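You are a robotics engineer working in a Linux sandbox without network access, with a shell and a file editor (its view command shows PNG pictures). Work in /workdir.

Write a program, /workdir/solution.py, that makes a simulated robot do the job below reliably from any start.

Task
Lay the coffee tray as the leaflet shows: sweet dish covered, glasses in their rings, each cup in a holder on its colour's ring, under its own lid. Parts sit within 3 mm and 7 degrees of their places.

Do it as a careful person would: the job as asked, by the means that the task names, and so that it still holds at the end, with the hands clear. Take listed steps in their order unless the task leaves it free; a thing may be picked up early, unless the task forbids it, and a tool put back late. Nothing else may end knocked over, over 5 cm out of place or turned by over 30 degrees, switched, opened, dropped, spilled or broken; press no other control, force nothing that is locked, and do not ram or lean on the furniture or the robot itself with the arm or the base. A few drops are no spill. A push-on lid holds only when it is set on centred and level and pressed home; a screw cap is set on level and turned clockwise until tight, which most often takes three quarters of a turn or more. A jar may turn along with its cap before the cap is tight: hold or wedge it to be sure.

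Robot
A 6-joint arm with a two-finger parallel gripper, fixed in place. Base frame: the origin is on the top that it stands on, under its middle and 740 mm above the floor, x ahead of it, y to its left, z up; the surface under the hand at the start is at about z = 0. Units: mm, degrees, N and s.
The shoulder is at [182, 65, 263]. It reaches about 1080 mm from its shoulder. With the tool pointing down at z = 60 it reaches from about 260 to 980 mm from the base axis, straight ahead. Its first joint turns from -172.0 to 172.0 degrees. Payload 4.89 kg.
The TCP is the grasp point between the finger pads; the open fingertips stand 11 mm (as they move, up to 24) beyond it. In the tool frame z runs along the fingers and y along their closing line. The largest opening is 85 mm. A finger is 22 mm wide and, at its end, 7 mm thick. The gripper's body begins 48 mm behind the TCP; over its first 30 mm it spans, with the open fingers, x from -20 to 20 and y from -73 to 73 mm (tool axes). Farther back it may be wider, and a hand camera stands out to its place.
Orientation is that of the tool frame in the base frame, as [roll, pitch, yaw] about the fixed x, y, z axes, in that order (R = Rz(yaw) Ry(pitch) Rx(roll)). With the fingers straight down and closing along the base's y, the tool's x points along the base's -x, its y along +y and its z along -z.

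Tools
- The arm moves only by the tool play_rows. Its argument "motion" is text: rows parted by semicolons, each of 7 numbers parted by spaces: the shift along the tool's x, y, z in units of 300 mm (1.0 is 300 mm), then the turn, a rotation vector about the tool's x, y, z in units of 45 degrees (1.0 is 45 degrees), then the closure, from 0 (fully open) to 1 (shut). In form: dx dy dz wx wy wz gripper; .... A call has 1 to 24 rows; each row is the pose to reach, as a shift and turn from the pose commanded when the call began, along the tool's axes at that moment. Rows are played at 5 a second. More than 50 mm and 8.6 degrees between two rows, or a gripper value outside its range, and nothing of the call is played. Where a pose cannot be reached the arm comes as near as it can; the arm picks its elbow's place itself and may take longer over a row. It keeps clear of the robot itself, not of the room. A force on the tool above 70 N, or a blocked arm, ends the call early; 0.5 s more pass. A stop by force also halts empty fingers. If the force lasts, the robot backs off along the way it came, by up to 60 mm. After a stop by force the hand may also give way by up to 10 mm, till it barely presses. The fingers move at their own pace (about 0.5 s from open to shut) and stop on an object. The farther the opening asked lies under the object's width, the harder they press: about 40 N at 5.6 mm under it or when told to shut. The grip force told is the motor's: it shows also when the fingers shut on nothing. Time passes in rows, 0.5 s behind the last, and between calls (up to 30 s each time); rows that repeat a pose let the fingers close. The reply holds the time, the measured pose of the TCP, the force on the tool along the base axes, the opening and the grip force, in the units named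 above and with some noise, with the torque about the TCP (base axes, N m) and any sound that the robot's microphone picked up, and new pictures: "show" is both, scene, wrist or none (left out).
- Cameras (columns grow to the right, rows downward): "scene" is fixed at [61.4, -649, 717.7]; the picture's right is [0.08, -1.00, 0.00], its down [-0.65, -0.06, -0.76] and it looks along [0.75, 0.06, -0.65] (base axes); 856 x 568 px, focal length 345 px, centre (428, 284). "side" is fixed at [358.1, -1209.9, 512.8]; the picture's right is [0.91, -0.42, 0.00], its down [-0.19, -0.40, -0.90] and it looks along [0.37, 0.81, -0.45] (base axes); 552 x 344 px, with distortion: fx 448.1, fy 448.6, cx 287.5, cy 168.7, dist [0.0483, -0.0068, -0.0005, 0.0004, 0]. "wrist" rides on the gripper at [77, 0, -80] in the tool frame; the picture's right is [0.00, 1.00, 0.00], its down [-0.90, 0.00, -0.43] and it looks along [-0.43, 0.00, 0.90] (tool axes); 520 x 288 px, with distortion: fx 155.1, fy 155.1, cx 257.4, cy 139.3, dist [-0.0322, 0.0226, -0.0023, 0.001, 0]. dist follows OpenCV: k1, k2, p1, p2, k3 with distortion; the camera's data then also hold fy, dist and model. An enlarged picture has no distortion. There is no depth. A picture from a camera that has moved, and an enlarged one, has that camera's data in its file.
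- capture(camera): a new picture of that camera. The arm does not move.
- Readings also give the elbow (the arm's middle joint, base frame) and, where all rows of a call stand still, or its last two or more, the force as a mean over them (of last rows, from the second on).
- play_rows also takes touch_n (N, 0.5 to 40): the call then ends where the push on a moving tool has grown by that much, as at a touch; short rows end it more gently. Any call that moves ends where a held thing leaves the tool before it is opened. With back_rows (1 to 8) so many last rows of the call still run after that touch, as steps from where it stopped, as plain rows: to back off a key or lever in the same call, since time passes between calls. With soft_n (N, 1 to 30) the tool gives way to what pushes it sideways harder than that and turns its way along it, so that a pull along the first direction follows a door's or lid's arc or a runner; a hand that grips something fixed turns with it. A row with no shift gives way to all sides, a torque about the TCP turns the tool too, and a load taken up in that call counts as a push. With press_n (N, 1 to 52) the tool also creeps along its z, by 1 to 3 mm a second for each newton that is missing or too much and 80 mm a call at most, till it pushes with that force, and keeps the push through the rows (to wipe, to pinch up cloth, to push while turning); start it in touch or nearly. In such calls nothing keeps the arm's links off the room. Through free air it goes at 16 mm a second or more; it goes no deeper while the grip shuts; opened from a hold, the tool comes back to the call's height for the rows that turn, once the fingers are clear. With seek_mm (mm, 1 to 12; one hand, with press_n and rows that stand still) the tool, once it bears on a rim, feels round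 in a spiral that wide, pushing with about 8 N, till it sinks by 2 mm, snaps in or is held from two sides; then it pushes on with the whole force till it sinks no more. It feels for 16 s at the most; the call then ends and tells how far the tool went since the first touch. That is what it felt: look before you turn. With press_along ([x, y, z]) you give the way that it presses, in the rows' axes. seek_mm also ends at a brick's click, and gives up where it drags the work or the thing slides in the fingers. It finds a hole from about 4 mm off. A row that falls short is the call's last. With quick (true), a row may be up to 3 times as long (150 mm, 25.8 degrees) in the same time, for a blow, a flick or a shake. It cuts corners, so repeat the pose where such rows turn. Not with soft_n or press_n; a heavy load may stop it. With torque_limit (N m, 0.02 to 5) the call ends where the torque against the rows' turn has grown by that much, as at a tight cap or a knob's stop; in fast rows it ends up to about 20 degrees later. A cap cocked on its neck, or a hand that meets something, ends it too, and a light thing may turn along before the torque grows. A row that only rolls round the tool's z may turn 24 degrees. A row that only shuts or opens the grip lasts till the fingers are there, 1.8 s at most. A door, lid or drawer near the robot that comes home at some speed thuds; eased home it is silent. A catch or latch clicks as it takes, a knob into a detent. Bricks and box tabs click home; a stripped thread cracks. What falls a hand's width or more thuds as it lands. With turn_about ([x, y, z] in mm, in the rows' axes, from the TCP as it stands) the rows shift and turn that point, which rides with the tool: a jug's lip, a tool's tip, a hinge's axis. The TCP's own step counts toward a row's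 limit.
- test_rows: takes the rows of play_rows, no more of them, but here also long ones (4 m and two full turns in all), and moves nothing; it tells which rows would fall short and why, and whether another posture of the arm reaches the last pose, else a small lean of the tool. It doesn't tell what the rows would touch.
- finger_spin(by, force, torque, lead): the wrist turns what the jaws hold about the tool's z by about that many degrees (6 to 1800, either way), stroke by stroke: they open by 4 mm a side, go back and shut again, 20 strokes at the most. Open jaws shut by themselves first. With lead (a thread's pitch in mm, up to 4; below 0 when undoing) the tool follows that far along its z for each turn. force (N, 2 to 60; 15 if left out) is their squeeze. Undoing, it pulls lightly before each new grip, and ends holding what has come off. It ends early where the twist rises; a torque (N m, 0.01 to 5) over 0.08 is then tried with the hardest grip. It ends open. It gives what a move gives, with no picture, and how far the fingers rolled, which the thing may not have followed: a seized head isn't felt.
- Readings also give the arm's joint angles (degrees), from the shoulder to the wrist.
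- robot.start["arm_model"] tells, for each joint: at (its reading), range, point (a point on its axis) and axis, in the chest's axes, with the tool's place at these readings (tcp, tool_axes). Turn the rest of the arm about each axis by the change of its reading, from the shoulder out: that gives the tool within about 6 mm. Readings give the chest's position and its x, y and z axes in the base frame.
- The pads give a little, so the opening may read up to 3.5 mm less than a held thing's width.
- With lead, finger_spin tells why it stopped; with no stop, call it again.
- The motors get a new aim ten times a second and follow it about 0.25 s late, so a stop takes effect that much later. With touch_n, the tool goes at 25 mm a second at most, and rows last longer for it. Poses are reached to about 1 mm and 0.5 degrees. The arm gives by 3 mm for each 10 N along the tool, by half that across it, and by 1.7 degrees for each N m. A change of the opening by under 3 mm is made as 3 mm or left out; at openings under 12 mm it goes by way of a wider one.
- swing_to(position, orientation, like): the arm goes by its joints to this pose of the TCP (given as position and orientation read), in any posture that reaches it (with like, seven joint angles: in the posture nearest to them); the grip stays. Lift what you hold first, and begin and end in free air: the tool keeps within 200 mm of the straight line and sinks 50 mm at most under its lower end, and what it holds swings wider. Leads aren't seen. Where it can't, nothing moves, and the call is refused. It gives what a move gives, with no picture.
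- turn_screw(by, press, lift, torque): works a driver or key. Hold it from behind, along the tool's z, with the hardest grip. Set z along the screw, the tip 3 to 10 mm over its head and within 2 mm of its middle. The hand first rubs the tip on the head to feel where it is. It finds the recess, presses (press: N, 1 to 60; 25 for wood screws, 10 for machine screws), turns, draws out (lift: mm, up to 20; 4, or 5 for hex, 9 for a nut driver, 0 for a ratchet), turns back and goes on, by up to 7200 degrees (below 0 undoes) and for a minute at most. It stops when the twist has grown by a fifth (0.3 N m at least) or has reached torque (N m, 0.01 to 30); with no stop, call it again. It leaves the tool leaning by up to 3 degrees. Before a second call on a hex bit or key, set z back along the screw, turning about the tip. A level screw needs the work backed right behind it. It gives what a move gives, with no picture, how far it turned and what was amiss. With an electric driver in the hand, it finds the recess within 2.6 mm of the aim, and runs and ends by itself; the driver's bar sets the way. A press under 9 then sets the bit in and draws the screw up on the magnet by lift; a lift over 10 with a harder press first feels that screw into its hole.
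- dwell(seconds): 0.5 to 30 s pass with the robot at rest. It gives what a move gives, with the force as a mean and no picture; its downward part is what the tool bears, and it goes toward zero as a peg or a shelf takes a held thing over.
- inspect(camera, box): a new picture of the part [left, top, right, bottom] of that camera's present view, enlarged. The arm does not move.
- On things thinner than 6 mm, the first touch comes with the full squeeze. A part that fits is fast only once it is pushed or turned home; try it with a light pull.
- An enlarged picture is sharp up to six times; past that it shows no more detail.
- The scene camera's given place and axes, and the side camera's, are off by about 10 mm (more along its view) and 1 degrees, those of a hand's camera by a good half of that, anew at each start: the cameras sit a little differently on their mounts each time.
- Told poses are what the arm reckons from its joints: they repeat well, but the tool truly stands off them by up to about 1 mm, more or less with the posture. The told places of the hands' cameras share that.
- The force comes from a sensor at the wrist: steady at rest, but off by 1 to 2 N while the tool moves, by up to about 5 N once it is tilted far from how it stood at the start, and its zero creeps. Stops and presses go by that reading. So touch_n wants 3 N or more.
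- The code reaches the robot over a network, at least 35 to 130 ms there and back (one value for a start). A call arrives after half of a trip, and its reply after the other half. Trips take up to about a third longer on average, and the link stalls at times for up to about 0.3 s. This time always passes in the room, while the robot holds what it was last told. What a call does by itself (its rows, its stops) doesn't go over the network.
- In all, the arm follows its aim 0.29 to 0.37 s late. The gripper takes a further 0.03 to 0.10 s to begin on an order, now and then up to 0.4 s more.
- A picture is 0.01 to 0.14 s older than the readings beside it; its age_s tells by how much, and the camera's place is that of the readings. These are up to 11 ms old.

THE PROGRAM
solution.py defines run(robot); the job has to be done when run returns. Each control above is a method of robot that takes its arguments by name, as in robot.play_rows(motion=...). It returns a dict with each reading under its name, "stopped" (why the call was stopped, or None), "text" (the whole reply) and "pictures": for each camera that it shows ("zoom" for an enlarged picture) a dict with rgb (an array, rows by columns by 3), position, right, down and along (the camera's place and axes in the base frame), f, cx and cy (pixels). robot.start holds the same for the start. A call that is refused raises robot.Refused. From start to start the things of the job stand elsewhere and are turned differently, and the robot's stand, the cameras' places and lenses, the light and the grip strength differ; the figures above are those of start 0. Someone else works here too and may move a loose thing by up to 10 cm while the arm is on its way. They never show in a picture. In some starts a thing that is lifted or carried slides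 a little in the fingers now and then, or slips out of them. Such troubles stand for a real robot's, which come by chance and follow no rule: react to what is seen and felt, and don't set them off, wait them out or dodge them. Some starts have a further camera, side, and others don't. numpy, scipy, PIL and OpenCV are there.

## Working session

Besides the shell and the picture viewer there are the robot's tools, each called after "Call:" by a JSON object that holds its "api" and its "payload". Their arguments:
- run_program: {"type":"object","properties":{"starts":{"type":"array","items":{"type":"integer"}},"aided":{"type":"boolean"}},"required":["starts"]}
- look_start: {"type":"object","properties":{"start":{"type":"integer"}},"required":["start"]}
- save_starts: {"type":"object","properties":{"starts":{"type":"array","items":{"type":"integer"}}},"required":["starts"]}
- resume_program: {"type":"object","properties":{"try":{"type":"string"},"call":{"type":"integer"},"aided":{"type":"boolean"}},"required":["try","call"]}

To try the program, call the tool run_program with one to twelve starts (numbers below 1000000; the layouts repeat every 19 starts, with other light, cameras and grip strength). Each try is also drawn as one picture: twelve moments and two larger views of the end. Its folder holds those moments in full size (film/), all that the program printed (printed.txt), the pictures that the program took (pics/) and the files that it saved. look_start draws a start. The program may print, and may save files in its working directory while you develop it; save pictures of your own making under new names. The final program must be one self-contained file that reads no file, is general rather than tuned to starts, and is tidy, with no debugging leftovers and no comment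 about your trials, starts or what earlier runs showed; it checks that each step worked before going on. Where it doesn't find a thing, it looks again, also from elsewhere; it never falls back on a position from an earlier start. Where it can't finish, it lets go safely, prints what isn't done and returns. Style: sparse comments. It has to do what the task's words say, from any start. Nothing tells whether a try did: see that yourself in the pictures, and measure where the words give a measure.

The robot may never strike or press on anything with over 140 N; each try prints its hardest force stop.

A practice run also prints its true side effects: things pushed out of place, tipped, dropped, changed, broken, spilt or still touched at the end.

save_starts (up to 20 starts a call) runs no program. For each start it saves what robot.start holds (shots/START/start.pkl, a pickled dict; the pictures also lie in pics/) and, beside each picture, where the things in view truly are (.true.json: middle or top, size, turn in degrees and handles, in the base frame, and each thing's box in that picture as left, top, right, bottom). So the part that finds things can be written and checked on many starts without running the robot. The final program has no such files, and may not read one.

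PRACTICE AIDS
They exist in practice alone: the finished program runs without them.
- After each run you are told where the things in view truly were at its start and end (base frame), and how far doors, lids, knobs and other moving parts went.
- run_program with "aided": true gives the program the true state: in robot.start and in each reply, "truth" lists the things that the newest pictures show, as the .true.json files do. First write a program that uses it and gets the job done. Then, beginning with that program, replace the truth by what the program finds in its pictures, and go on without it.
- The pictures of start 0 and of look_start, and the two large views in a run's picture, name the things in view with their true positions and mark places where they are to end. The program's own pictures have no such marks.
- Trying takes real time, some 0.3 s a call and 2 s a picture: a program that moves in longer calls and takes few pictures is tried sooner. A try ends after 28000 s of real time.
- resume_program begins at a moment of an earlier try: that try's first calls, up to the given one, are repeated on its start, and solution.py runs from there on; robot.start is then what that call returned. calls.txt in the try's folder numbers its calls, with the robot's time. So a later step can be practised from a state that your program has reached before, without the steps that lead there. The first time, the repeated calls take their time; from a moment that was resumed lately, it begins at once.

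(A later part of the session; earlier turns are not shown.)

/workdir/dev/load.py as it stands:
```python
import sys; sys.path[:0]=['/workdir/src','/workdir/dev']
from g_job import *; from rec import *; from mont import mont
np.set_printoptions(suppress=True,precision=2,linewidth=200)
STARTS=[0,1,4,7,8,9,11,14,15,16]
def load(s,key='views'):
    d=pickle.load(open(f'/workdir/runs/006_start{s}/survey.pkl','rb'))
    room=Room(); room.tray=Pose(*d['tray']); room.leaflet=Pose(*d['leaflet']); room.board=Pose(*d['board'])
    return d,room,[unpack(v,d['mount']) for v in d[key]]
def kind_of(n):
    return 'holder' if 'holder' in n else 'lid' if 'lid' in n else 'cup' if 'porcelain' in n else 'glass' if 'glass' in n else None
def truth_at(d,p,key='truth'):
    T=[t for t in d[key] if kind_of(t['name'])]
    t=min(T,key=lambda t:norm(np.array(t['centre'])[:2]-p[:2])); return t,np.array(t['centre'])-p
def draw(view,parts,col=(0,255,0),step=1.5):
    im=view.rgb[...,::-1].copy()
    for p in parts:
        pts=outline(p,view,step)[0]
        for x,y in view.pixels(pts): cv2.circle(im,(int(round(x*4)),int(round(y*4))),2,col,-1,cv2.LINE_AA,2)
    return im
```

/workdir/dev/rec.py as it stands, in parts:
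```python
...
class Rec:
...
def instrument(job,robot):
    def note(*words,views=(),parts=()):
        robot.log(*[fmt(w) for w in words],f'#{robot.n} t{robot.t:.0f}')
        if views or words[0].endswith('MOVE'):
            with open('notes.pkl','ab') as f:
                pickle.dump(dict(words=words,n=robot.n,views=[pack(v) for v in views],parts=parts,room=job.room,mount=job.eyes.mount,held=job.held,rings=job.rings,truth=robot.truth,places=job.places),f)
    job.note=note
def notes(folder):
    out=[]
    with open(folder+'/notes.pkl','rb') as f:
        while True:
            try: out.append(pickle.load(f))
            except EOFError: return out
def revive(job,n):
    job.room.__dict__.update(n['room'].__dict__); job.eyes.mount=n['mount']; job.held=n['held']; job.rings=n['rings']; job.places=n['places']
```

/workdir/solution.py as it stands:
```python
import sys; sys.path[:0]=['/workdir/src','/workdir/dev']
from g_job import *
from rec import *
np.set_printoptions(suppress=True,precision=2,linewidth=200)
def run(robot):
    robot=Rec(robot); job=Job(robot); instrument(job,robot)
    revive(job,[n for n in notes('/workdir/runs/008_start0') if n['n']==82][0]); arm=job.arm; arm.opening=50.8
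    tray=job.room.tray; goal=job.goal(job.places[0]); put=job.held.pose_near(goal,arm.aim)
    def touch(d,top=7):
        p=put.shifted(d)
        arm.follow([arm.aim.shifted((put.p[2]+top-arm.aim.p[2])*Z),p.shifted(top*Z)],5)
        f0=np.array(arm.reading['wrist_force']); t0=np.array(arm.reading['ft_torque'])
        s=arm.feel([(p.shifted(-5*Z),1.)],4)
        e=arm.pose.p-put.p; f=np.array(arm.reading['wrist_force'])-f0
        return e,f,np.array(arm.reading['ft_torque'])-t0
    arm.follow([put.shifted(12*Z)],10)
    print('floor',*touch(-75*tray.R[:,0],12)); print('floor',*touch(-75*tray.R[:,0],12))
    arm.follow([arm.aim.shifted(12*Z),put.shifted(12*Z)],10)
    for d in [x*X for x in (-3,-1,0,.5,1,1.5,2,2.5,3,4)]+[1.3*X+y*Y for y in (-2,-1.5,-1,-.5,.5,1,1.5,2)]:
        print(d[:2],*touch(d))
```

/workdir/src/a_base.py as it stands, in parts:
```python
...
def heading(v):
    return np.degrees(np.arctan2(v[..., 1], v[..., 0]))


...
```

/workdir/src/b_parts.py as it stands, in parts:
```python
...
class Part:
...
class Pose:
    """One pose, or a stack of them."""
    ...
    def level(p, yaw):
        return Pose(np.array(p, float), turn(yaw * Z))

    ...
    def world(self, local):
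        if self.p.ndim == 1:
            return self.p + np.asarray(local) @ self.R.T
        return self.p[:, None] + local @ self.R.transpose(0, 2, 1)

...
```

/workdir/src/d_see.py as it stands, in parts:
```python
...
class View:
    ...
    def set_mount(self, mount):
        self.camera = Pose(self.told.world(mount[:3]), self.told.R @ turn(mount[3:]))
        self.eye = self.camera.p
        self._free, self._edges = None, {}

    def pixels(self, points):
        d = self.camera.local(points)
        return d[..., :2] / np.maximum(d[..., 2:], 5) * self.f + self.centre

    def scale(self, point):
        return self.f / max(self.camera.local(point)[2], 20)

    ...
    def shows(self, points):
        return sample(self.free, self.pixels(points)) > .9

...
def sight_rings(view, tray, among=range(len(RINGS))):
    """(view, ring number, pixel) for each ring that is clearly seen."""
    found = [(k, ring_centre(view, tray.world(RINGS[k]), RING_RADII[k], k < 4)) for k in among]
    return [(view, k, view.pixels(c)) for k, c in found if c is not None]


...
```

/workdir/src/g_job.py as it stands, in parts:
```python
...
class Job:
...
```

Call:
{"api": "resume_program", "payload": {"try": "008_start0", "call": 80, "aided": true}}

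```text
start 0: the program crashed; ended at 104 s after 0 calls; force stops 0; side effects: cs dish is still touched; picture: runs/009_start0/film.png
truly, at the start (base frame, mm): coffee tray middle [689.0, -350.0, 19.0], turned 45.0 degrees; cup holder middle [467.0, -436.0, 35.0], turned 45.0 degrees; blue porcelain cup middle [844.0, -408.0, 36.0], turned 137.0 degrees; blue cup lid middle [363.0, -571.0, 34.0], turned -123.0 degrees; small water glass middle [552.0, -733.0, 45.0], turned 156.0 degrees; cup holder middle [939.0, -216.0, 35.0], turned -86.0 degrees; red porcelain cup middle [491.0, -544.0, 36.0], turned -166.0 degrees; red cup lid middle [1046.0, -166.0, 34.0], turned -26.0 degrees; small water glass middle [370.0, -476.0, 45.0], turned -161.0 degrees; cup holder middle [684.0, -586.0, 35.0], turned -103.0 degrees; green porcelain cup middle [943.0, -61.0, 36.0], turned 81.0 degrees; green cup lid middle [601.0, -668.0, 34.0], turned -139.0 degrees; small water glass middle [775.0, -127.0, 45.0], turned 45.0 degrees; cup holder middle [839.0, -191.0, 35.0], turned 45.0 degrees; yellow porcelain cup middle [457.0, -694.0, 36.0], turned 4.0 degrees; yellow cup lid middle [803.0, -45.0, 34.0], turned -78.0 degrees
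truly, at the end (base frame, mm): coffee tray middle [689.0, -350.0, 19.0], turned 45.0 degrees; cup holder middle [467.0, -436.0, 35.0], turned 45.0 degrees; blue porcelain cup middle [844.0, -408.0, 36.0], turned 137.0 degrees; blue cup lid middle [363.0, -571.0, 34.0], turned -123.0 degrees; small water glass middle [552.0, -733.0, 45.0], turned 156.0 degrees; cup holder middle [939.0, -216.0, 35.0], turned -86.0 degrees; red porcelain cup middle [491.0, -544.0, 36.0], turned -166.0 degrees; red cup lid middle [1046.0, -166.0, 34.0], turned -26.0 degrees; small water glass middle [370.0, -476.0, 45.0], turned -161.0 degrees; cup holder middle [684.0, -586.0, 35.0], turned -103.0 degrees; green porcelain cup middle [943.0, -61.0, 36.0], turned 81.0 degrees; green cup lid middle [601.0, -668.0, 34.0], turned -139.0 degrees; small water glass middle [775.0, -127.0, 45.0], turned 45.0 degrees; cup holder middle [839.0, -191.0, 35.0], turned 45.0 degrees; yellow porcelain cup middle [457.0, -694.0, 36.0], turned 4.0 degrees; yellow cup lid middle [803.0, -45.0, 34.0], turned -78.0 degrees
Traceback (most recent call last):
  File "solution.py", line 6, in run
    robot=Rec(robot); job=Job(robot); instrument(job,robot)
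                          ~~~^^^^^^^
  File "/workdir/src/g_job.py", line 22, in __init__
    self.eyes = Eyes(robot, self.arm, self.room)
                ~~~~^^^^^^^^^^^^^^^^^^^^^^^^^^^^
  File "/workdir/src/f_eyes.py", line 14, in __init__
    self.lens = robot.start['pictures']['wrist']
                ~~~~~~~~~~~~~~~~~~~~~~~^^^^^^^^^
KeyError: 'wrist'
```

```bash
cd /workdir; cat >> dev/rec.py <<'E'
def resumed(robot,folder,call):
    from g_job import Job
    robot=Rec(robot)
    robot.start=dict(robot.start,pictures={'wrist':robot.capture(camera='wrist')['pictures']['wrist']}); robot.n=call
    job=Job(robot); instrument(job,robot)
    N=notes('/workdir/runs/'+folder)
    revive(job,min(N,key=lambda n:abs(n['n']-call-.4)))
    if job.held: job.arm.opening=job.held.width-8
    return robot,job
E
sed -i "s/    robot=Rec(robot); job=Job(robot); instrument(job,robot)/    robot,job=resumed(robot,'008_start0',80)/; s/    revive(job,.*\[0\]); arm=/    arm=/" solution.py
```

```text
(no output)
```

Call:
{"api": "resume_program", "payload": {"try": "008_start0", "call": 80, "aided": true}}

```text
start 0: the program ran to its end; ended at 191 s after 43 calls; force stops 0; side effects: cs dish is still touched; picture: runs/010_start0/film.png
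truly, at the start (base frame, mm): coffee tray middle [689.0, -350.0, 19.0], turned 45.0 degrees; cup holder middle [467.0, -436.0, 35.0], turned 45.0 degrees; blue porcelain cup middle [844.0, -408.0, 36.0], turned 137.0 degrees; blue cup lid middle [363.0, -571.0, 34.0], turned -123.0 degrees; small water glass middle [552.0, -733.0, 45.0], turned 156.0 degrees; cup holder middle [939.0, -216.0, 35.0], turned -86.0 degrees; red porcelain cup middle [491.0, -544.0, 36.0], turned -166.0 degrees; red cup lid middle [1046.0, -166.0, 34.0], turned -26.0 degrees; small water glass middle [370.0, -476.0, 45.0], turned -161.0 degrees; cup holder middle [684.0, -586.0, 35.0], turned -103.0 degrees; green porcelain cup middle [943.0, -61.0, 36.0], turned 81.0 degrees; green cup lid middle [601.0, -668.0, 34.0], turned -139.0 degrees; small water glass middle [775.0, -127.0, 45.0], turned 45.0 degrees; cup holder middle [839.0, -191.0, 35.0], turned 45.0 degrees; yellow porcelain cup middle [457.0, -694.0, 36.0], turned 4.0 degrees; yellow cup lid middle [803.0, -45.0, 34.0], turned -78.0 degrees
truly, at the end (base frame, mm): coffee tray middle [689.0, -350.0, 19.0], turned 45.0 degrees; cup holder middle [467.0, -436.0, 35.0], turned 45.0 degrees; blue porcelain cup middle [844.0, -408.0, 36.0], turned 137.0 degrees; blue cup lid middle [363.0, -571.0, 34.0], turned -123.0 degrees; small water glass middle [552.0, -733.0, 45.0], turned 156.0 degrees; cup holder middle [939.0, -216.0, 35.0], turned -86.0 degrees; red porcelain cup middle [491.0, -544.0, 36.0], turned -166.0 degrees; red cup lid middle [1046.0, -166.0, 34.0], turned -26.0 degrees; small water glass middle [370.0, -476.0, 45.0], turned -161.0 degrees; cup holder middle [684.0, -586.0, 35.0], turned -103.0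 degrees; green porcelain cup middle [943.0, -61.0, 36.0], turned 81.0 degrees; green cup lid middle [601.0, -668.0, 34.0], turned -139.0 degrees; cup holder middle [839.0, -191.0, 35.0], turned 45.0 degrees; yellow porcelain cup middle [457.0, -694.0, 36.0], turned 4.0 degrees; small water glass middle [897.0, -6.0, 45.0], turned 45.0 degrees; sweet dish middle [686.0, -343.0, 38.0], turned 65.0 degrees
floor [-52.96 -53.6    1.34] [-0.2 -0.4  2.2] [ 0.03 -0.05  0.01]
floor [-52.96 -53.2    1.34] [ 0.6 -0.2  1.5] [-0.01  0.02  0.02]
[-3. -0.] [-2.86 -0.3   5.54] [ 0.3 -0.3  1.3] [0.06 0.07 0.01]
[-1. -0.] [-1.26  0.5   5.34] [-0.2 -0.5  1.1] [ 0.08  0.02 -0.01]
[0. 0.] [ 0.64 -0.4   1.54] [0.4 0.1 1.2] [-0.07 -0.05  0.  ]
[0.5 0. ] [0.54 0.5  1.24] [0.7 0.  1.9] [-0.01 -0.06  0.02]
[1. 0.] [ 0.34 -0.5   1.54] [ 0.9 -0.2  1.9] [-0.01  0.09  0.  ]
[1.5 0. ] [ 1.04 -0.4   1.44] [-0.1  0.3  1.5] [-0.05  0.01 -0.02]
[2. 0.] [1.64 0.7  1.34] [-0.1  0.   2.3] [-0.02  0.02  0.04]
[2.5 0. ] [ 2.34 -0.1   2.54] [ 0.2 -0.6  0.6] [0.05 0.03 0.  ]
[3. 0.] [3.94 0.1  5.34] [-0.3 -0.7  1.6] [ 0.1  -0.05  0.  ]
[4. 0.] [ 4.14 -0.1   5.24] [-0.9 -0.3  1.3] [ 0.03 -0.14 -0.01]
[ 1.3 -2. ] [ 1.44 -1.2   1.34] [0.2 0.3 1.1] [ 0.05 -0.08 -0.01]
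[ 1.3 -1.5] [ 1.14 -1.5   1.44] [-0.6  1.2  1.8] [-0.01 -0.14  0.  ]
[ 1.3 -1. ] [ 1.14 -1.6   1.34] [ 0.3 -0.6  1.9] [ 0.07 -0.01 -0.02]
[ 1.3 -0.5] [ 1.24 -0.8   1.34] [-0.2 -0.1  2. ] [-0.02 -0.05  0.  ]
[1.3 0.5] [0.94 0.   1.34] [0.  0.  2.1] [-0.06  0.   -0.03]
[1.3 1. ] [1.84 2.   5.44] [-0.4  0.3  1.1] [ 0.   -0.04  0.  ]
[1.3 1.5] [0.94 0.3  1.44] [ 0.  -1.3  0.3] [-0.04 -0.08  0.03]
[1.3 2. ] [1.14 2.9  5.14] [ 0.2 -0.4  1.3] [ 0.05 -0.01  0.01]
```

```bash
cd /workdir; cat > /tmp/t.py <<'E'
import sys; sys.path[:0]=['/workdir/dev']
from load import *
import d_see
def adj(si,tray,mount,wz,wc):
    views=list({id(v):v for v,_,_ in si}.values())
    def misses(q):
        for v in views: v.set_mount(q[4:])
        rings=Pose.level(q[:3],q[3]).world(RINGS)
        return np.concatenate([(v.pixels(rings[k])-px)/v.scale(rings[k])*(1 if k<4 else wc) for v,k,px in si]+[[wz*(q[2]-15)],.3*q[4:]/[7,7,12,.8,.8,.8]])
    r=least_squares(misses,np.r_[tray.p,heading(tray.R[:,0]),mount],loss='soft_l1',f_scale=.4); return r.x,np.median(abs(misses(r.x)[:-7]))
for s in STARTS:
    d,room,views=load(s,'cal')
    si=[x for v in views for x in sight_rings(v,room.tray)]
    q1,m1=adj(si,room.tray,d['mount'],0,.6); q2,m2=adj([x for x in si if x[1]<4],room.tray,d['mount'],0,.6)
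    si3=[]
    for v in views:
        v.set_mount(d['mount'])
        for k in range(9):
            r=Part(('holder' if k<4 else 'glass' if k<8 else 'dish')+' ring',room.tray.world(RINGS[k]*[1,1,0])+Z,Z)
            if v.shows(r.hull).all():
                f=fit(r,[v],(1,1,0,0,0,0),passes=1,step=2); si3.append((v,k,v.pixels(f.at(2))))
    q3,m3=adj(si3,room.tray,d['mount'],0,.6)
    print(s,'ridge z all %.1f col %.1f lathe %.1f'%(q1[2]+1.5,q2[2]+1.5,q3[2]+1.5),'miss %.2f %.2f %.2f'%(m1,m2,m3),q1[4:7],q3[4:7])
E
python /tmp/t.py; python - <<'E'
import sys; sys.path[:0]=['/workdir/dev']
from load import *
import json
for t in json.load(open('/workdir/shots/0/pics/000_scene.true.json') if 0 else __import__('glob').glob('/workdir/shots/0/**/*scene*.true.json',recursive=True)[0].__class__ and open(__import__('glob').glob('/workdir/shots/0/**/*scene*.true.json',recursive=True)[0]))[:5]: print(t)
E
```

```text
0 ridge z all 16.2 col 16.6 lathe 16.6 miss 0.22 0.20 0.28 [-0.35 -3.36  3.48] [-0.22 -3.82  4.13]
1 ridge z all 16.5 col 17.0 lathe 17.4 miss 0.26 0.21 0.36 [-3.1  -0.34 11.76] [-2.77 -0.8  11.68]
4 ridge z all 16.5 col 17.1 lathe 17.1 miss 0.29 0.23 0.36 [-2.43 -5.49 -0.09] [-2.21 -5.76  0.17]
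7 ridge z all 16.3 col 16.7 lathe 16.2 miss 0.26 0.20 0.34 [-3.88  1.68 -5.37] [-3.99  1.03 -4.26]
8 ridge z all 16.5 col 17.0 lathe 17.1 miss 0.18 0.12 0.29 [-1.03 -6.3  -0.96] [-0.96 -6.27 -0.83]
9 ridge z all 17.7 col 18.0 lathe 18.5 miss 0.22 0.21 0.28 [ 1.56 -1.32  4.65] [ 1.62 -1.42  4.5 ]
11 ridge z all 16.8 col 17.2 lathe 16.7 miss 0.20 0.20 0.30 [ 0.04 -5.07 -6.8 ] [ 0.11 -5.49 -5.73]
14 ridge z all 16.0 col 16.5 lathe 16.3 miss 0.28 0.22 0.44 [ 4.4  -3.37  9.61] [ 4.79 -4.37 10.67]
15 ridge z all 15.6 col 16.1 lathe 15.8 miss 0.20 0.23 0.19 [ 1.42  0.16 -4.33] [ 1.47  0.1  -3.49]
16 ridge z all 16.1 col 16.6 lathe 16.5 miss 0.15 0.11 0.24 [ 5.28  4.6  -0.39] [5.36 4.46 0.02]Traceback (most recent call last):
  File "<stdin>", line 4, in <module>
KeyError: slice(None, 5, None)
```

```bash
cd /workdir; ls; ls src dev runs; wc -l src/*.py; cat src/a_base.py src/b_parts.py
```

```text
dev
pics
runs
shots
solution.py
src
start0
dev:
__pycache__
cam.py
cover.py
ex.py
kin.py
load.py
mont.py
rec.py
shown.py
showp.py
showsurvey.py
tfind.py
tplan.py
why.py
wrapper.py

runs:
002_start3
003_start12
004_start12
005_start1
005_start9
006_start0
006_start1
006_start11
006_start14
006_start15
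006_start16
006_start4
006_start7
006_start8
006_start9
007_start0
008_start0
009_start0
010_start0

src:
__pycache__
a_base.py
b_parts.py
c_arm.py
d_see.py
e_find.py
e_plan.py
f_eyes.py
g_job.py
   65 src/a_base.py
  228 src/b_parts.py
  259 src/c_arm.py
  248 src/d_see.py
  218 src/e_find.py
  124 src/e_plan.py
  133 src/f_eyes.py
  253 src/g_job.py
 1528 total
"""Lays the coffee tray in the leaflet's order: dish, cover, glasses, holders, cups, lids."""
from collections import Counter
from dataclasses import dataclass, field, replace
from functools import cached_property
from itertools import permutations, product

import cv2
import numpy as np
from scipy import ndimage
from scipy.optimize import least_squares
from scipy.spatial.distance import cdist
from scipy.spatial.transform import Rotation

X, Y, Z = np.eye(3)


def unit(v):
    return v / np.maximum(np.linalg.norm(v, axis=-1, keepdims=True), 1e-9)


def norm(v):
    return np.linalg.norm(v, axis=-1)


def dot(a, b):
    return (a * b).sum(-1)


def turn(rotvec):
    return Rotation.from_rotvec(rotvec, degrees=True).as_matrix()


def rotvec(R):
    return Rotation.from_matrix(R).as_rotvec(degrees=True)


def angle(a, b):
    return np.degrees(np.arccos(np.clip(dot(a, b), -1, 1)))


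def wrap(degrees):
    return (degrees + 180) % 360 - 180


def heading(v):
    return np.degrees(np.arctan2(v[..., 1], v[..., 0]))


def compass(degrees):
    a = np.radians(degrees)
    return np.stack([np.cos(a), np.sin(a), 0 * a], -1)


def upon(axis):
    """The least turn that takes z onto this axis."""
    hinge = np.cross(Z, axis) + 1e-7 * X
    return turn(unit(hinge) * angle(Z, axis)[..., None])


def grid(*axes):
    return np.stack(np.meshgrid(*axes, indexing='ij'), -1).reshape(-1, len(axes))


def span(half, step):
    return np.arange(-(half // step), half // step + 1) * float(step)
from a_base import *  # DEV


# ---------------------------------------------------------------- the parts

class Lathe:
    """A turned part. Its outline runs from the foot outward, up, and back to the axis.

    Each corner is (radius, height, stuff of the face that ends there); `lines` are the
    corners that show as a line, `beads` further rings. `grip` is the height at which it is
    taken and how far the fingertips may reach past that; `rests` the tilts at which it lies.
    """
    CELL, BELOW = 0.25, 60

    def __init__(self, outline, lines, grip, rests, beads=(), clear=False):
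        self.rz = np.array([c[:2] for c in outline], float)
        self.stuff = [c[2] for c in outline[1:]]
        self.stuffs = sorted(set(self.stuff) - {''})
        self.lines, self.beads, self.clear, self.rests = lines, beads, clear, rests
        self.grip_z, self.grip_depth = grip
        self.radius, self.height = self.rz.max(0)
        self.normal = unit(np.diff(self.rz, axis=0))[:, ::-1] * [1, -1]
        self.outer = self.rz[:self.rz[:, 1].argmax() + 1]
        self.width = 2 * self.outer[abs(self.outer[:, 1] - self.grip_z) < 6, 0].max()
        self.solid = ndimage.binary_erosion(self._fill(self.rz), iterations=2, border_value=1)
        full = self._fill(np.vstack([self.outer, [0, self.height]]))
        gaps = ndimage.distance_transform_edt(~full) - ndimage.distance_transform_edt(full)
        self.gaps = (gaps * self.CELL).astype(np.float32)
        ring = compass(np.arange(0, 360, 30.))
        self.hull = np.vstack([ring * r + z * Z for r, z in self.outer[1:]])
        self.rim = self.rz[self.rz[:, 0].argmax()] - [.5, 0]
        self.templates = {}

    def _fill(self, rz):
        mask = np.zeros((760, 400), np.uint8)
        cv2.fillPoly(mask, [np.round((rz + [0, self.BELOW]) / self.CELL).astype(np.int32)], 1)
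        return mask > 0

    def _cell(self, r, z):
        return (np.clip((z + self.BELOW) / self.CELL + .5, 0, 759).astype(int),
                np.minimum(r / self.CELL + .5, 399).astype(int))

    def gap(self, r, z):
        return self.gaps[self._cell(r, z)]

    def hides(self, points, eye, first=1.5, last=70):
        ray = points[:, None] + unit(eye - points)[:, None] * np.arange(first, last, 1.2)[:, None]
        return self.solid[self._cell(norm(ray[..., :2]), ray[..., 2])].any(1)

    def contour(self, eye, step):
        """Points and tangents of the edges that are seen from `eye`, in the part's frame."""
        points, tangents = [], []

        def circle(r):
            return compass(np.linspace(0, 360, max(4, int(6.3 * r / step)), endpoint=False))

        for k, (r, z) in enumerate(self.rz[1:-1], 1):
            e = circle(r)
            p = e * r + z * Z
            a, b = (dot(e * n[0] + n[1] * Z, eye - p) > 0 for n in self.normal[k - 1:k + 1])
            keep = (a | self.clear) | b if k in self.lines else (a != b) & (k < len(self.outer))
            points.append(p[keep])
            tangents.append(np.cross(Z, e)[keep])
        for r, z in self.beads:
            points.append(circle(r) * r + z * Z)
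            tangents.append(np.cross(Z, circle(r)))
        for a, b, n in zip(self.rz, self.rz[1:], self.normal):
            count = round(norm(b - a) / step)
            cos = (a[0] - n[1] * (eye[2] - a[1]) / n[0]) / (norm(eye[:2]) + 1e-6) if n[0] > .05 else 2
            if abs(cos) < 1 and count:
                q = a + (b - a) * ((np.arange(count) + .5) / count)[:, None]
                for e in compass(heading(eye) + np.degrees(np.arccos(cos)) * np.array([-1, 1])):
                    points.append(q[:, :1] * e + q[:, 1:] * Z)
                    tangents.append(np.tile(unit((b - a)[0] * e + (b - a)[1] * Z), (count, 1)))
        points, tangents = np.vstack(points), np.vstack(tangents)
        keep = self.clear | ~self.hides(points, eye)
        return points[keep], tangents[keep]

    def template(self, eye):
        """A sparse contour, near enough to that from `eye`."""
        middle = self.height / 2 * Z
        slope = round(angle(unit(eye - middle), Z) / 6) * 6
        if slope not in self.templates:
            self.templates[slope] = self.contour(middle + 300 * turn(slope * Y) @ Z, 6)
        R = turn(heading(eye) * Z)
        return [a @ R.T for a in self.templates[slope]]

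    def surface(self, eye, stuff):
        """Points on the faces of this stuff that are seen from `eye`."""
        points = [np.zeros((0, 3))]
        for a, b, n, s in zip(self.rz, self.rz[1:], self.normal, self.stuff):
            count = max(1, round(norm(b - a) / 3.5))
            for r, z in a + (b - a) * ((np.arange(count) + .5) / count)[:, None] if s == stuff else ():
                e = compass(np.linspace(0, 360, int(1.8 * r) + 1, endpoint=False))
                p = e * r + z * Z
                points.append(p[dot(e * n[0] + n[1] * Z, unit(eye - p)) > .15])
        points = np.vstack(points)
        return points[~self.hides(points, eye)]


SHAPES = {
    'dish': Lathe([(0, 0, ''), (21.8, 0, ''), (21.8, 2.7, ''), (18.7, 7, 'gold'), (24.2, 11, 'gold'),
                   (29.4, 20.5, 'gold'), (29.2, 34.2, 'gold'), (26.2, 34.2, 'gold'), (26.4, 21, 'gold'),
                   (20, 11, ''), (0, 11, 'white')], lines=(2, 6, 7), grip=(29, 9), rests=()),
    'cover': Lathe([(0, 0, ''), (24.5, 0, ''), (24.5, 5, ''), (29.6, 5.2, ''), (30.7, 6.3, ''), (29.4, 7.3, ''),
                    (22, 16.5, 'gold'), (13, 23.8, 'gold'), (4.3, 27.6, 'gold'), (3.6, 30, ''), (6.8, 33, ''),
                    (7.3, 40.3, 'gold'), (1.2, 47, 'gold'), (0, 47, '')],
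                   lines=(4, 5, 8, 11), grip=(37, 6.5), rests=(23, 122)),
    'glass': Lathe([(0, 0, ''), (17.4, 0, ''), (20.3, 64.8, 'glass'), (19.2, 66.3, ''), (18.1, 65.2, ''),
                    (14.8, 9, 'glass'), (0, 9, 'glass')],
                   lines=(2, 4), grip=(61, 15), rests=(87.5,), beads=[(20.1, 51)], clear=True),
    'holder': Lathe([(0, 0, ''), (18.4, 0, ''), (18.6, 3, ''), (13, 8, 'steel'), (13.3, 9, ''), (19, 13.3, ''),
                     (25.4, 27.5, ''), (27.4, 43.5, ''), (26.2, 45, ''), (24.7, 44.2, ''), (22.5, 28, 'steel'),
                     (15.9, 11.3, 'steel'), (0, 11.3, 'steel')],
                    lines=(2, 7, 9, 11), grip=(42, 13), rests=(77,)),
    'cup': Lathe([(0, 0, ''), (14.8, 0, ''), (21.7, 15.7, 'paint'), (25.2, 46.7, 'paint'), (24.2, 48, ''),
                  (23, 47.2, ''), (19.5, 16, 'white'), (13, 3, 'white'), (0, 3, 'white')],
                 lines=(3, 5), grip=(46, 9), rests=(83.5, 66)),
    'lid': Lathe([(0, 0, ''), (21, 0, ''), (21.2, 5, ''), (26.1, 5.1, ''), (27.1, 6.2, ''), (25.9, 7.2, ''),
                  (20.5, 15.3, 'paint'), (12.5, 21.6, 'paint'), (4.4, 24.6, 'paint'), (3.3, 27.4, ''),
                  (6.4, 29.8, ''), (6.9, 37.3, ''), (1.4, 43.4, ''), (0, 43.4, '')],
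                 lines=(4, 5, 8, 11), grip=(34, 6.5), rests=(25, 124)),
}
RING_SHAPES = {f'{kind} ring': Lathe([(0, -2, ''), (r + 2.1, -2, ''), (r + 2.1, 0, ''), (r + 2, 4, ''), (r + .1, 4, ''),
                                      (r, 0, ''), (0, 0, '')], lines=(2, 3, 4, 5), grip=(0, 0), rests=())
               for kind, r in (('dish', 22.8), ('glass', 18.8), ('holder', 20.1))}
# A hue is (log red/green, log green/blue).
PAINTS = {'blue': np.array([-.27, -.5]), 'red': np.array([1., .18]),
          'green': np.array([-.5, .45]), 'yellow': np.array([.24, .95])}
GOLD, GREY, WOOD = np.array([(.32, .68), (.1, .13), (.3, .3)])
SET = [('dish', ''), ('cover', '')] + [('glass', '')] * 4 + [('holder', '')] * 4 + list(product(('cup', 'lid'), PAINTS))


@dataclass(eq=False)
class Part:
    kind: str
    foot: np.ndarray
    axis: np.ndarray
    colour: str = ''
    match: float = 0.

    @property
    def shape(self):
        return SHAPES.get(self.kind) or RING_SHAPES[self.kind]

    @property
    def name(self):
        return f'{self.colour} {self.kind}'.strip()

    @property
    def middle(self):
        return self.at(self.shape.height / 2)

    @property
    def tilt(self):
        return angle(self.axis, Z)

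    @property
    def frame(self):
        return Pose(self.foot, upon(self.axis))

    @property
    def hull(self):
        return self.frame.world(self.shape.hull)

    def at(self, height):
        return self.foot + height * self.axis

    def gap(self, points):
        z = (points - self.foot) @ self.axis
        return self.shape.gap(norm(points - self.foot - z[..., None] * self.axis), z)

    def within(self, frame):
        return self.carried(frame, ORIGIN)

    def placed(self, frame):
        return self.carried(ORIGIN, frame)

    def carried(self, source, target):
        """This part, moved as a hand that goes from one pose to the other would move it."""
        R = target.R @ source.R.T
        return replace(self, foot=target.p + R @ (self.foot - source.p), axis=R @ self.axis)


@dataclass(eq=False)
class Pose:
    """One pose, or a stack of them."""
    p: np.ndarray
    R: np.ndarray

    @staticmethod
    def level(p, yaw):
        return Pose(np.array(p, float), turn(yaw * Z))

    @staticmethod
    def join(poses):
        return Pose(np.vstack([a.p for a in poses]), np.vstack([a.R.reshape(-1, 3, 3) for a in poses]))

    def __getitem__(self, k):
        return Pose(self.p[k], self.R[k])

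    def __len__(self):
        return len(self.p)

    def world(self, local):
        if self.p.ndim == 1:
            return self.p + np.asarray(local) @ self.R.T
        return self.p[:, None] + local @ self.R.transpose(0, 2, 1)

    def local(self, points):
        return (points - self.p) @ self.R

    def shifted(self, by):
        return Pose(self.p + by, self.R)

    def backed(self, by):
        return self.shifted(-by * self.R[..., 2])


ORIGIN = Pose(np.zeros(3), np.eye(3))
# The tray's frame lies in the middle of its floor, y toward the row of glasses.
BOARD_Z, TRAY_Z, RING_Z = 12., 15., 1.5
RINGS = np.array([(u, v, RING_Z) for v in (-63., 70.8) for u in (-112.3, -37.4, 37.4, 112.3)] + [(0, 6.6, RING_Z)])
RING_RADII = [21.2] * 4 + [19.9] * 4 + [23.4]
TRAY_HALF, BOARD_HALF = np.array([160., 110.]), np.array([428., 162.])
BOARD = np.c_[BOARD_HALF * [(1, 1), (-1, 1), (-1, -1), (1, -1)], [BOARD_Z] * 4]
# The leaflet's frame lies in the middle of its lower edge, y toward its back.
LEAFLET = np.array([(-210, 0, 0), (210, 0, 0), (210, 149, 258), (-210, 149, 258)], float)
```

```bash
cd /workdir; cat src/c_arm.py
```

```text
from b_parts import *  # DEV


# ---------------------------------------------------------------- the arm

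SHOULDER = np.array([60., 0, 263])
UPPER_ARM, FOREARM, SIDESTEP, WRIST, HAND = 425., 392., 134., 100., 242.
JOINTS_FROM = np.array([-165, -88, 20, -55, 28, -168])
JOINTS_TO = np.array([165, 105, 155, 215, 152, 168])
OPENING = 85.
DOWN = np.diag([-1., 1, -1])
ROW_MM, ROW_DEG = 45., 8.


def hand_pose(yaw, lean):
    """Fingers down, leaning toward `yaw`; the camera is on the side away from `yaw`."""
    return turn(np.multiply.outer(yaw, Z)) @ turn(np.multiply.outer(lean, -Y)) @ DOWN


def fingertip(opening):
    return np.sqrt(57.5 ** 2 - (opening / 2 - 5.5) ** 2) - 33


def solve_arm(poses):
    """Joint angles for a stack of tool poses, and balls (centres, radii) round the arm's links."""
    z = poses.R[..., 2]
    hub = poses.p - HAND * z
    w = hub - SHOULDER
    q1 = heading(w) - np.degrees(np.arcsin(np.minimum(SIDESTEP / norm(w[:, :2]), 1)))
    ahead, left = compass(q1), compass(q1 + 90)
    link = unit(np.cross(z, left))
    wrist = hub - WRIST * link - SIDESTEP * left
    a, b = dot(wrist - SHOULDER, ahead), wrist[:, 2] - SHOULDER[2]
    q3 = np.arccos(np.clip((a * a + b * b - UPPER_ARM ** 2 - FOREARM ** 2) / (2 * UPPER_ARM * FOREARM), -1, 1))
    q2 = np.arctan2(a, b) - np.arctan2(FOREARM * np.sin(q3), UPPER_ARM + FOREARM * np.cos(q3))
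    q4 = (q2 + q3 - np.arctan2(-link[:, 2], dot(link, ahead)) + 1.4) % (2 * np.pi) - 1.4
    q6 = np.arctan2(dot(link, poses.R[..., 1]), -dot(link, poses.R[..., 0]))
    joints = np.c_[q1, np.degrees(np.c_[q2, q3, q4]), angle(z, left), np.degrees(q6)]
    elbow = SHOULDER + UPPER_ARM * (np.sin(q2)[:, None] * ahead + np.cos(q2)[:, None] * Z)
    balls = [(SHOULDER + t * (elbow - SHOULDER) + 138 * left, 56) for t in (.4, .55, .7, .85)]
    balls += [(elbow + s * left, 64) for s in (0, 85, 165)]
    balls += [(elbow + t * (wrist - elbow) + 7 * left, 46) for t in np.arange(.1, 1, .1)]
    balls += [(wrist + s * left, 48) for s in (-22, 30, 82, 134)]
    balls += [(hub - s * link, 50) for s in (130, 60, 0)] + [(hub + s * z, 47) for s in (-28, 40, 88)]
    return joints, np.stack([c for c, _ in balls], 1), np.array([r for _, r in balls], float)


def reachable(joints):
    return ((joints > JOINTS_FROM) & (joints < JOINTS_TO)).all(-1)


def finger_points(opening):
    half, tip = opening / 2, fingertip(opening)
    return np.array([(x, s * (half + y), tip - z) for x in (-11, -5.5, 0, 5.5, 11) for s in (-1, 1)
                     for y, z in ((0, 0), (7, 0), (0, 8), (8, 12), (0, 18), (11, 24), (0, 36), (16, 34))])


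def hand_balls(opening):
    half, tip = opening / 2, fingertip(opening)
    balls = [(x, s * (half + y), tip - z, r) for x in (-7, 7) for s in (-1, 1)
             for y, z, r in ((10, 45, 9), (24, 51, 9))]
    balls += [(x, y, -64, 16) for x in (-5, 5) for y in (-57, -30, 0, 30, 57)]
    balls += [(0, y, -88, 22) for y in (-45, 45)] + [(0, 0, -95, 40), (0, 0, -128, 46)]
    balls += [(82, 0, -92, 30), (58, 0, -112, 22)]
    balls = np.array(balls, float)
    return balls[:, :3], balls[:, 3]


def hand_blocks(opening):
    """Convex pieces of the gripper, as far as it shows in the hand's camera."""
    half, tip = opening / 2, fingertip(opening)
    pieces = [[(12, half - 1, tip + 1), (12, half + 9, tip + 1), (12, half - 1, tip - 40), (14, half + 18, tip - 38)],
              [(20, half, tip - 38), (20, half + 33, tip - 44), (20, 75, -85), (20, 6, -62)],
              [(22, 0, -47), (22, 30, -47), (38, 0, -85), (38, 38, -85)]]
    return [np.array([(x * sx, y * sy, z) for x, y, z in piece for sx in (-1, 1)])
            for piece in pieces for sy in (-1, 1)]


def sweep(a, b, swing=None, mm=ROW_MM, degrees=ROW_DEG):
    """Poses along the straight way from a to b, turning by `swing` about the vertical."""
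    if swing is None:
        swing = wrap(heading(b.R[:, 1]) - heading(a.R[:, 1]))
    rest = rotvec(a.R.T @ turn(-swing * Z) @ b.R)
    count = max(1, int(np.ceil(max(norm(b.p - a.p) / mm, (abs(swing) + norm(rest)) / degrees))))
    t = np.arange(1, count + 1)[:, None] / count
    return Pose(a.p + t * (b.p - a.p), turn(t * swing * Z) @ a.R @ turn(t * rest))


def swing_within_range(a, b):
    """The turn about the vertical from a to b that doesn't run the last joint into its stop."""
    joints = solve_arm(Pose.join([a, b]))[0]
    rough = (joints[1, 0] - joints[0, 0]) - (joints[1, 5] - joints[0, 5])
    return rough + wrap(heading(b.R[:, 1]) - heading(a.R[:, 1]) - rough)


@dataclass
class Room:
    """What is known to be in the way: table, board, tray, leaflet and the parts."""
    tray: Pose = None
    board: Pose = None
    leaflet: Pose = None
    parts: list = field(default_factory=list)

    @staticmethod
    def outside(frame, half, points):
        d = abs(frame.local(points)[..., :2]) - half
        return norm(np.maximum(d, 0)) + np.minimum(d.max(-1), 0)

    def floor(self, points):
        on_board = self.outside(self.board, BOARD_HALF, points) < 0
        return np.where(self.outside(self.tray, TRAY_HALF, points) < 0, self.tray.p[2], BOARD_Z * on_board)

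    def fixed_gap(self, points):
        z = points[..., 2]

        def block(outside, top):
            return np.where(outside > 0, np.hypot(outside, np.maximum(z - top, 0)), z - top)

        gap = np.minimum(z, block(norm(points[..., :2]) - 250, 50))
        if self.board:
            gap = np.minimum(gap, block(self.outside(self.board, BOARD_HALF, points), BOARD_Z))
        if self.tray:
            outside = self.outside(self.tray, TRAY_HALF, points)
            gap = np.minimum(gap, block(outside, self.tray.p[2] + 3))
            gap = np.minimum(gap, block(abs(outside + 4) - 4, self.tray.p[2] + 10))
        if self.leaflet:
            u, v, h = np.moveaxis(self.leaflet.local(points), -1, 0)
            half, depth, top = LEAFLET[2]
            front = (h * depth - v * top) / np.hypot(depth, top)
            section = np.maximum.reduce([front, h - top, v - depth - 25, -v])
            beside = abs(u) - half
            gap = np.minimum(gap, np.where(beside > 0, np.hypot(beside, np.maximum(section, 0)), section) - 6)
        return gap

    def changed(self, without=None, adding=None):
        return replace(self, parts=[p for p in self.parts + [adding] if p and p is not without])

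    def gap(self, points):
        gap = self.fixed_gap(points)
        low = points[..., 2] < 200
        points, gaps = points[low], gap[low]
        for part in self.parts:
            near = (abs(points - part.middle) < 90).all(-1)
            gaps[near] = np.minimum(gaps[near], part.gap(points[near]))
        gap[low] = gaps
        return gap

    def clearance(self, poses, opening, load=None):
        """For each pose the least gap between the robot (and its load) and the room; -99 out of reach."""
        joints, links, radii = solve_arm(poses)
        ok = reachable(joints)
        result = np.full(len(poses), -99.)
        if ok.any():
            poses, links = poses[ok], links[ok]
            centres, sizes = hand_balls(opening)
            hand = poses.world(centres)
            points = finger_points(opening) if load is None else np.vstack([finger_points(opening), load])
            own = norm(hand[:, :, None] - links[:, None, 4:16]) - sizes[:, None] - radii[4:16]
            column = norm(hand[..., :2] - SHOULDER[:2]) - sizes - 190
            result[ok] = np.minimum.reduce([
                (self.gap(links) - radii).min(1) - 8, (self.gap(hand) - sizes).min(1) - 2,
                self.gap(poses.world(points)).min(1), own.min((1, 2)) - 10, column.min(1)])
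        return result

    def passable(self, corners, opening, load=None, margin=12.):
        """Whether the way through these poses is clear; near its ends it may be as tight as they are."""
        way = Pose.join([corners[0]] + [sweep(a, b, swing_within_range(a, b), 14, 5)
                                        for a, b in zip(corners, corners[1:])])
        joints = solve_arm(way)[0]
        if not reachable(joints[1:]).all() or abs(np.diff(joints, axis=0)).max() > 25:
            return False
        gaps = self.clearance(way, opening, load)
        needed = np.minimum.reduce([np.full(len(way), margin),
                                    gaps[0] - 1.5 + .1 * np.maximum(norm(way.p - way.p[0]) - 30, 0),
                                    gaps[-1] - 1.5 + .1 * np.maximum(norm(way.p - way.p[-1]) - 30, 0)])
        return gaps[-1] > 0 and (gaps >= needed).all()

    def route(self, start, goal, opening, load=None):
        """Corners of a clear way from start to goal, or None."""
        def lifted(pose, height):
            return pose.shifted(max(0, height - pose.p[2]) * Z)

        def detours():
            yield []
            level = max(start.p[2], goal.p[2])
            for rise in (0, 30, 70):
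                yield [lifted(start, level + rise), lifted(goal, level + rise)]
            rng = np.random.default_rng(0)
            for k in range(160):
                p = (start.p + goal.p) / 2 + rng.normal(size=3) * [1, 1, 0] * (60 + k)
                p[2] = rng.uniform(min(level, 200), max(level, 160) + 20 + 2 * k)
                ends = [lifted(a, a.p[2] + rng.choice([0, 40, 120, 250])) for a in (start, goal)]
                via = sweep(start, goal, swing_within_range(start, goal), 14, 5).R
                R = hand_pose(heading(p) + rng.uniform(-70, 70), 0.) if k % 3 == 2 and load is None \
                    else via[rng.integers(len(via))]
                yield [ends[0], Pose(p, R), ends[1]]

        for middle in detours():
            corners = [start]
            for pose in middle + [goal]:
                if pose is goal or min(norm(pose.p - goal.p), norm(pose.p - corners[-1].p)) > 1:
                    corners.append(pose)
            if self.passable(corners, opening, load):
                return corners
        return None


class Trouble(Exception):
    """A step didn't go as planned; the job looks again and retries."""


class Arm:
    def __init__(self, robot):
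        self.robot = robot
        self.reading = robot.start
        self.aim = self.pose
        self.opening = self.width

    @property
    def pose(self):
        R = Rotation.from_euler('xyz', self.reading['orientation'], degrees=True).as_matrix()
        return Pose(np.array(self.reading['position'], float), R)

    @property
    def width(self):
        return self.reading['grip_width']

    def play(self, poses, **options):
        """Plays the poses as rows. Returns why the arm stopped early, or None."""
        closure = np.clip(1 - self.opening / OPENING, 0, 1)
        for first in range(0, len(poses), 24):
            rows = poses[first:first + 24]
            table = np.c_[self.aim.local(rows.p) / 300, rotvec(self.aim.R.T @ rows.R) / 45, [closure] * len(rows)]
            motion = ';'.join(' '.join(f'{v:.6f}' for v in row) for row in table)
            self.reading = self.robot.play_rows(motion=motion, **options)
            self.aim, stopped = rows[-1], self.reading['stopped']
            miss = max(norm(self.pose.p - self.aim.p) / 2.5, norm(rotvec(self.pose.R.T @ self.aim.R)))
            if stopped or miss > 1:
                self.aim = self.pose
            if stopped or miss > 3:
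                return stopped or 'the arm fell short'
        return None

    def follow(self, corners, mm=ROW_MM):
        rows = []
        for a, b in zip([self.aim] + corners, corners):
            rows += [sweep(a, b, swing_within_range(a, b), mm), b]
        stopped = self.play(Pose.join(rows))
        if stopped:
            raise Trouble(stopped)

    def feel(self, legs, force):
        """Goes along the legs, each (goal, mm a row), till it touches something. Returns why it stopped."""
        starts = [self.aim] + [goal for goal, _ in legs]
        return self.play(Pose.join([sweep(a, b, mm=mm) for a, (b, mm) in zip(starts, legs)]), touch_n=force)

    def grip(self, opening):
        self.opening = float(np.clip(opening, 0, OPENING))
        self.play(Pose.join([self.aim] * 3))
```

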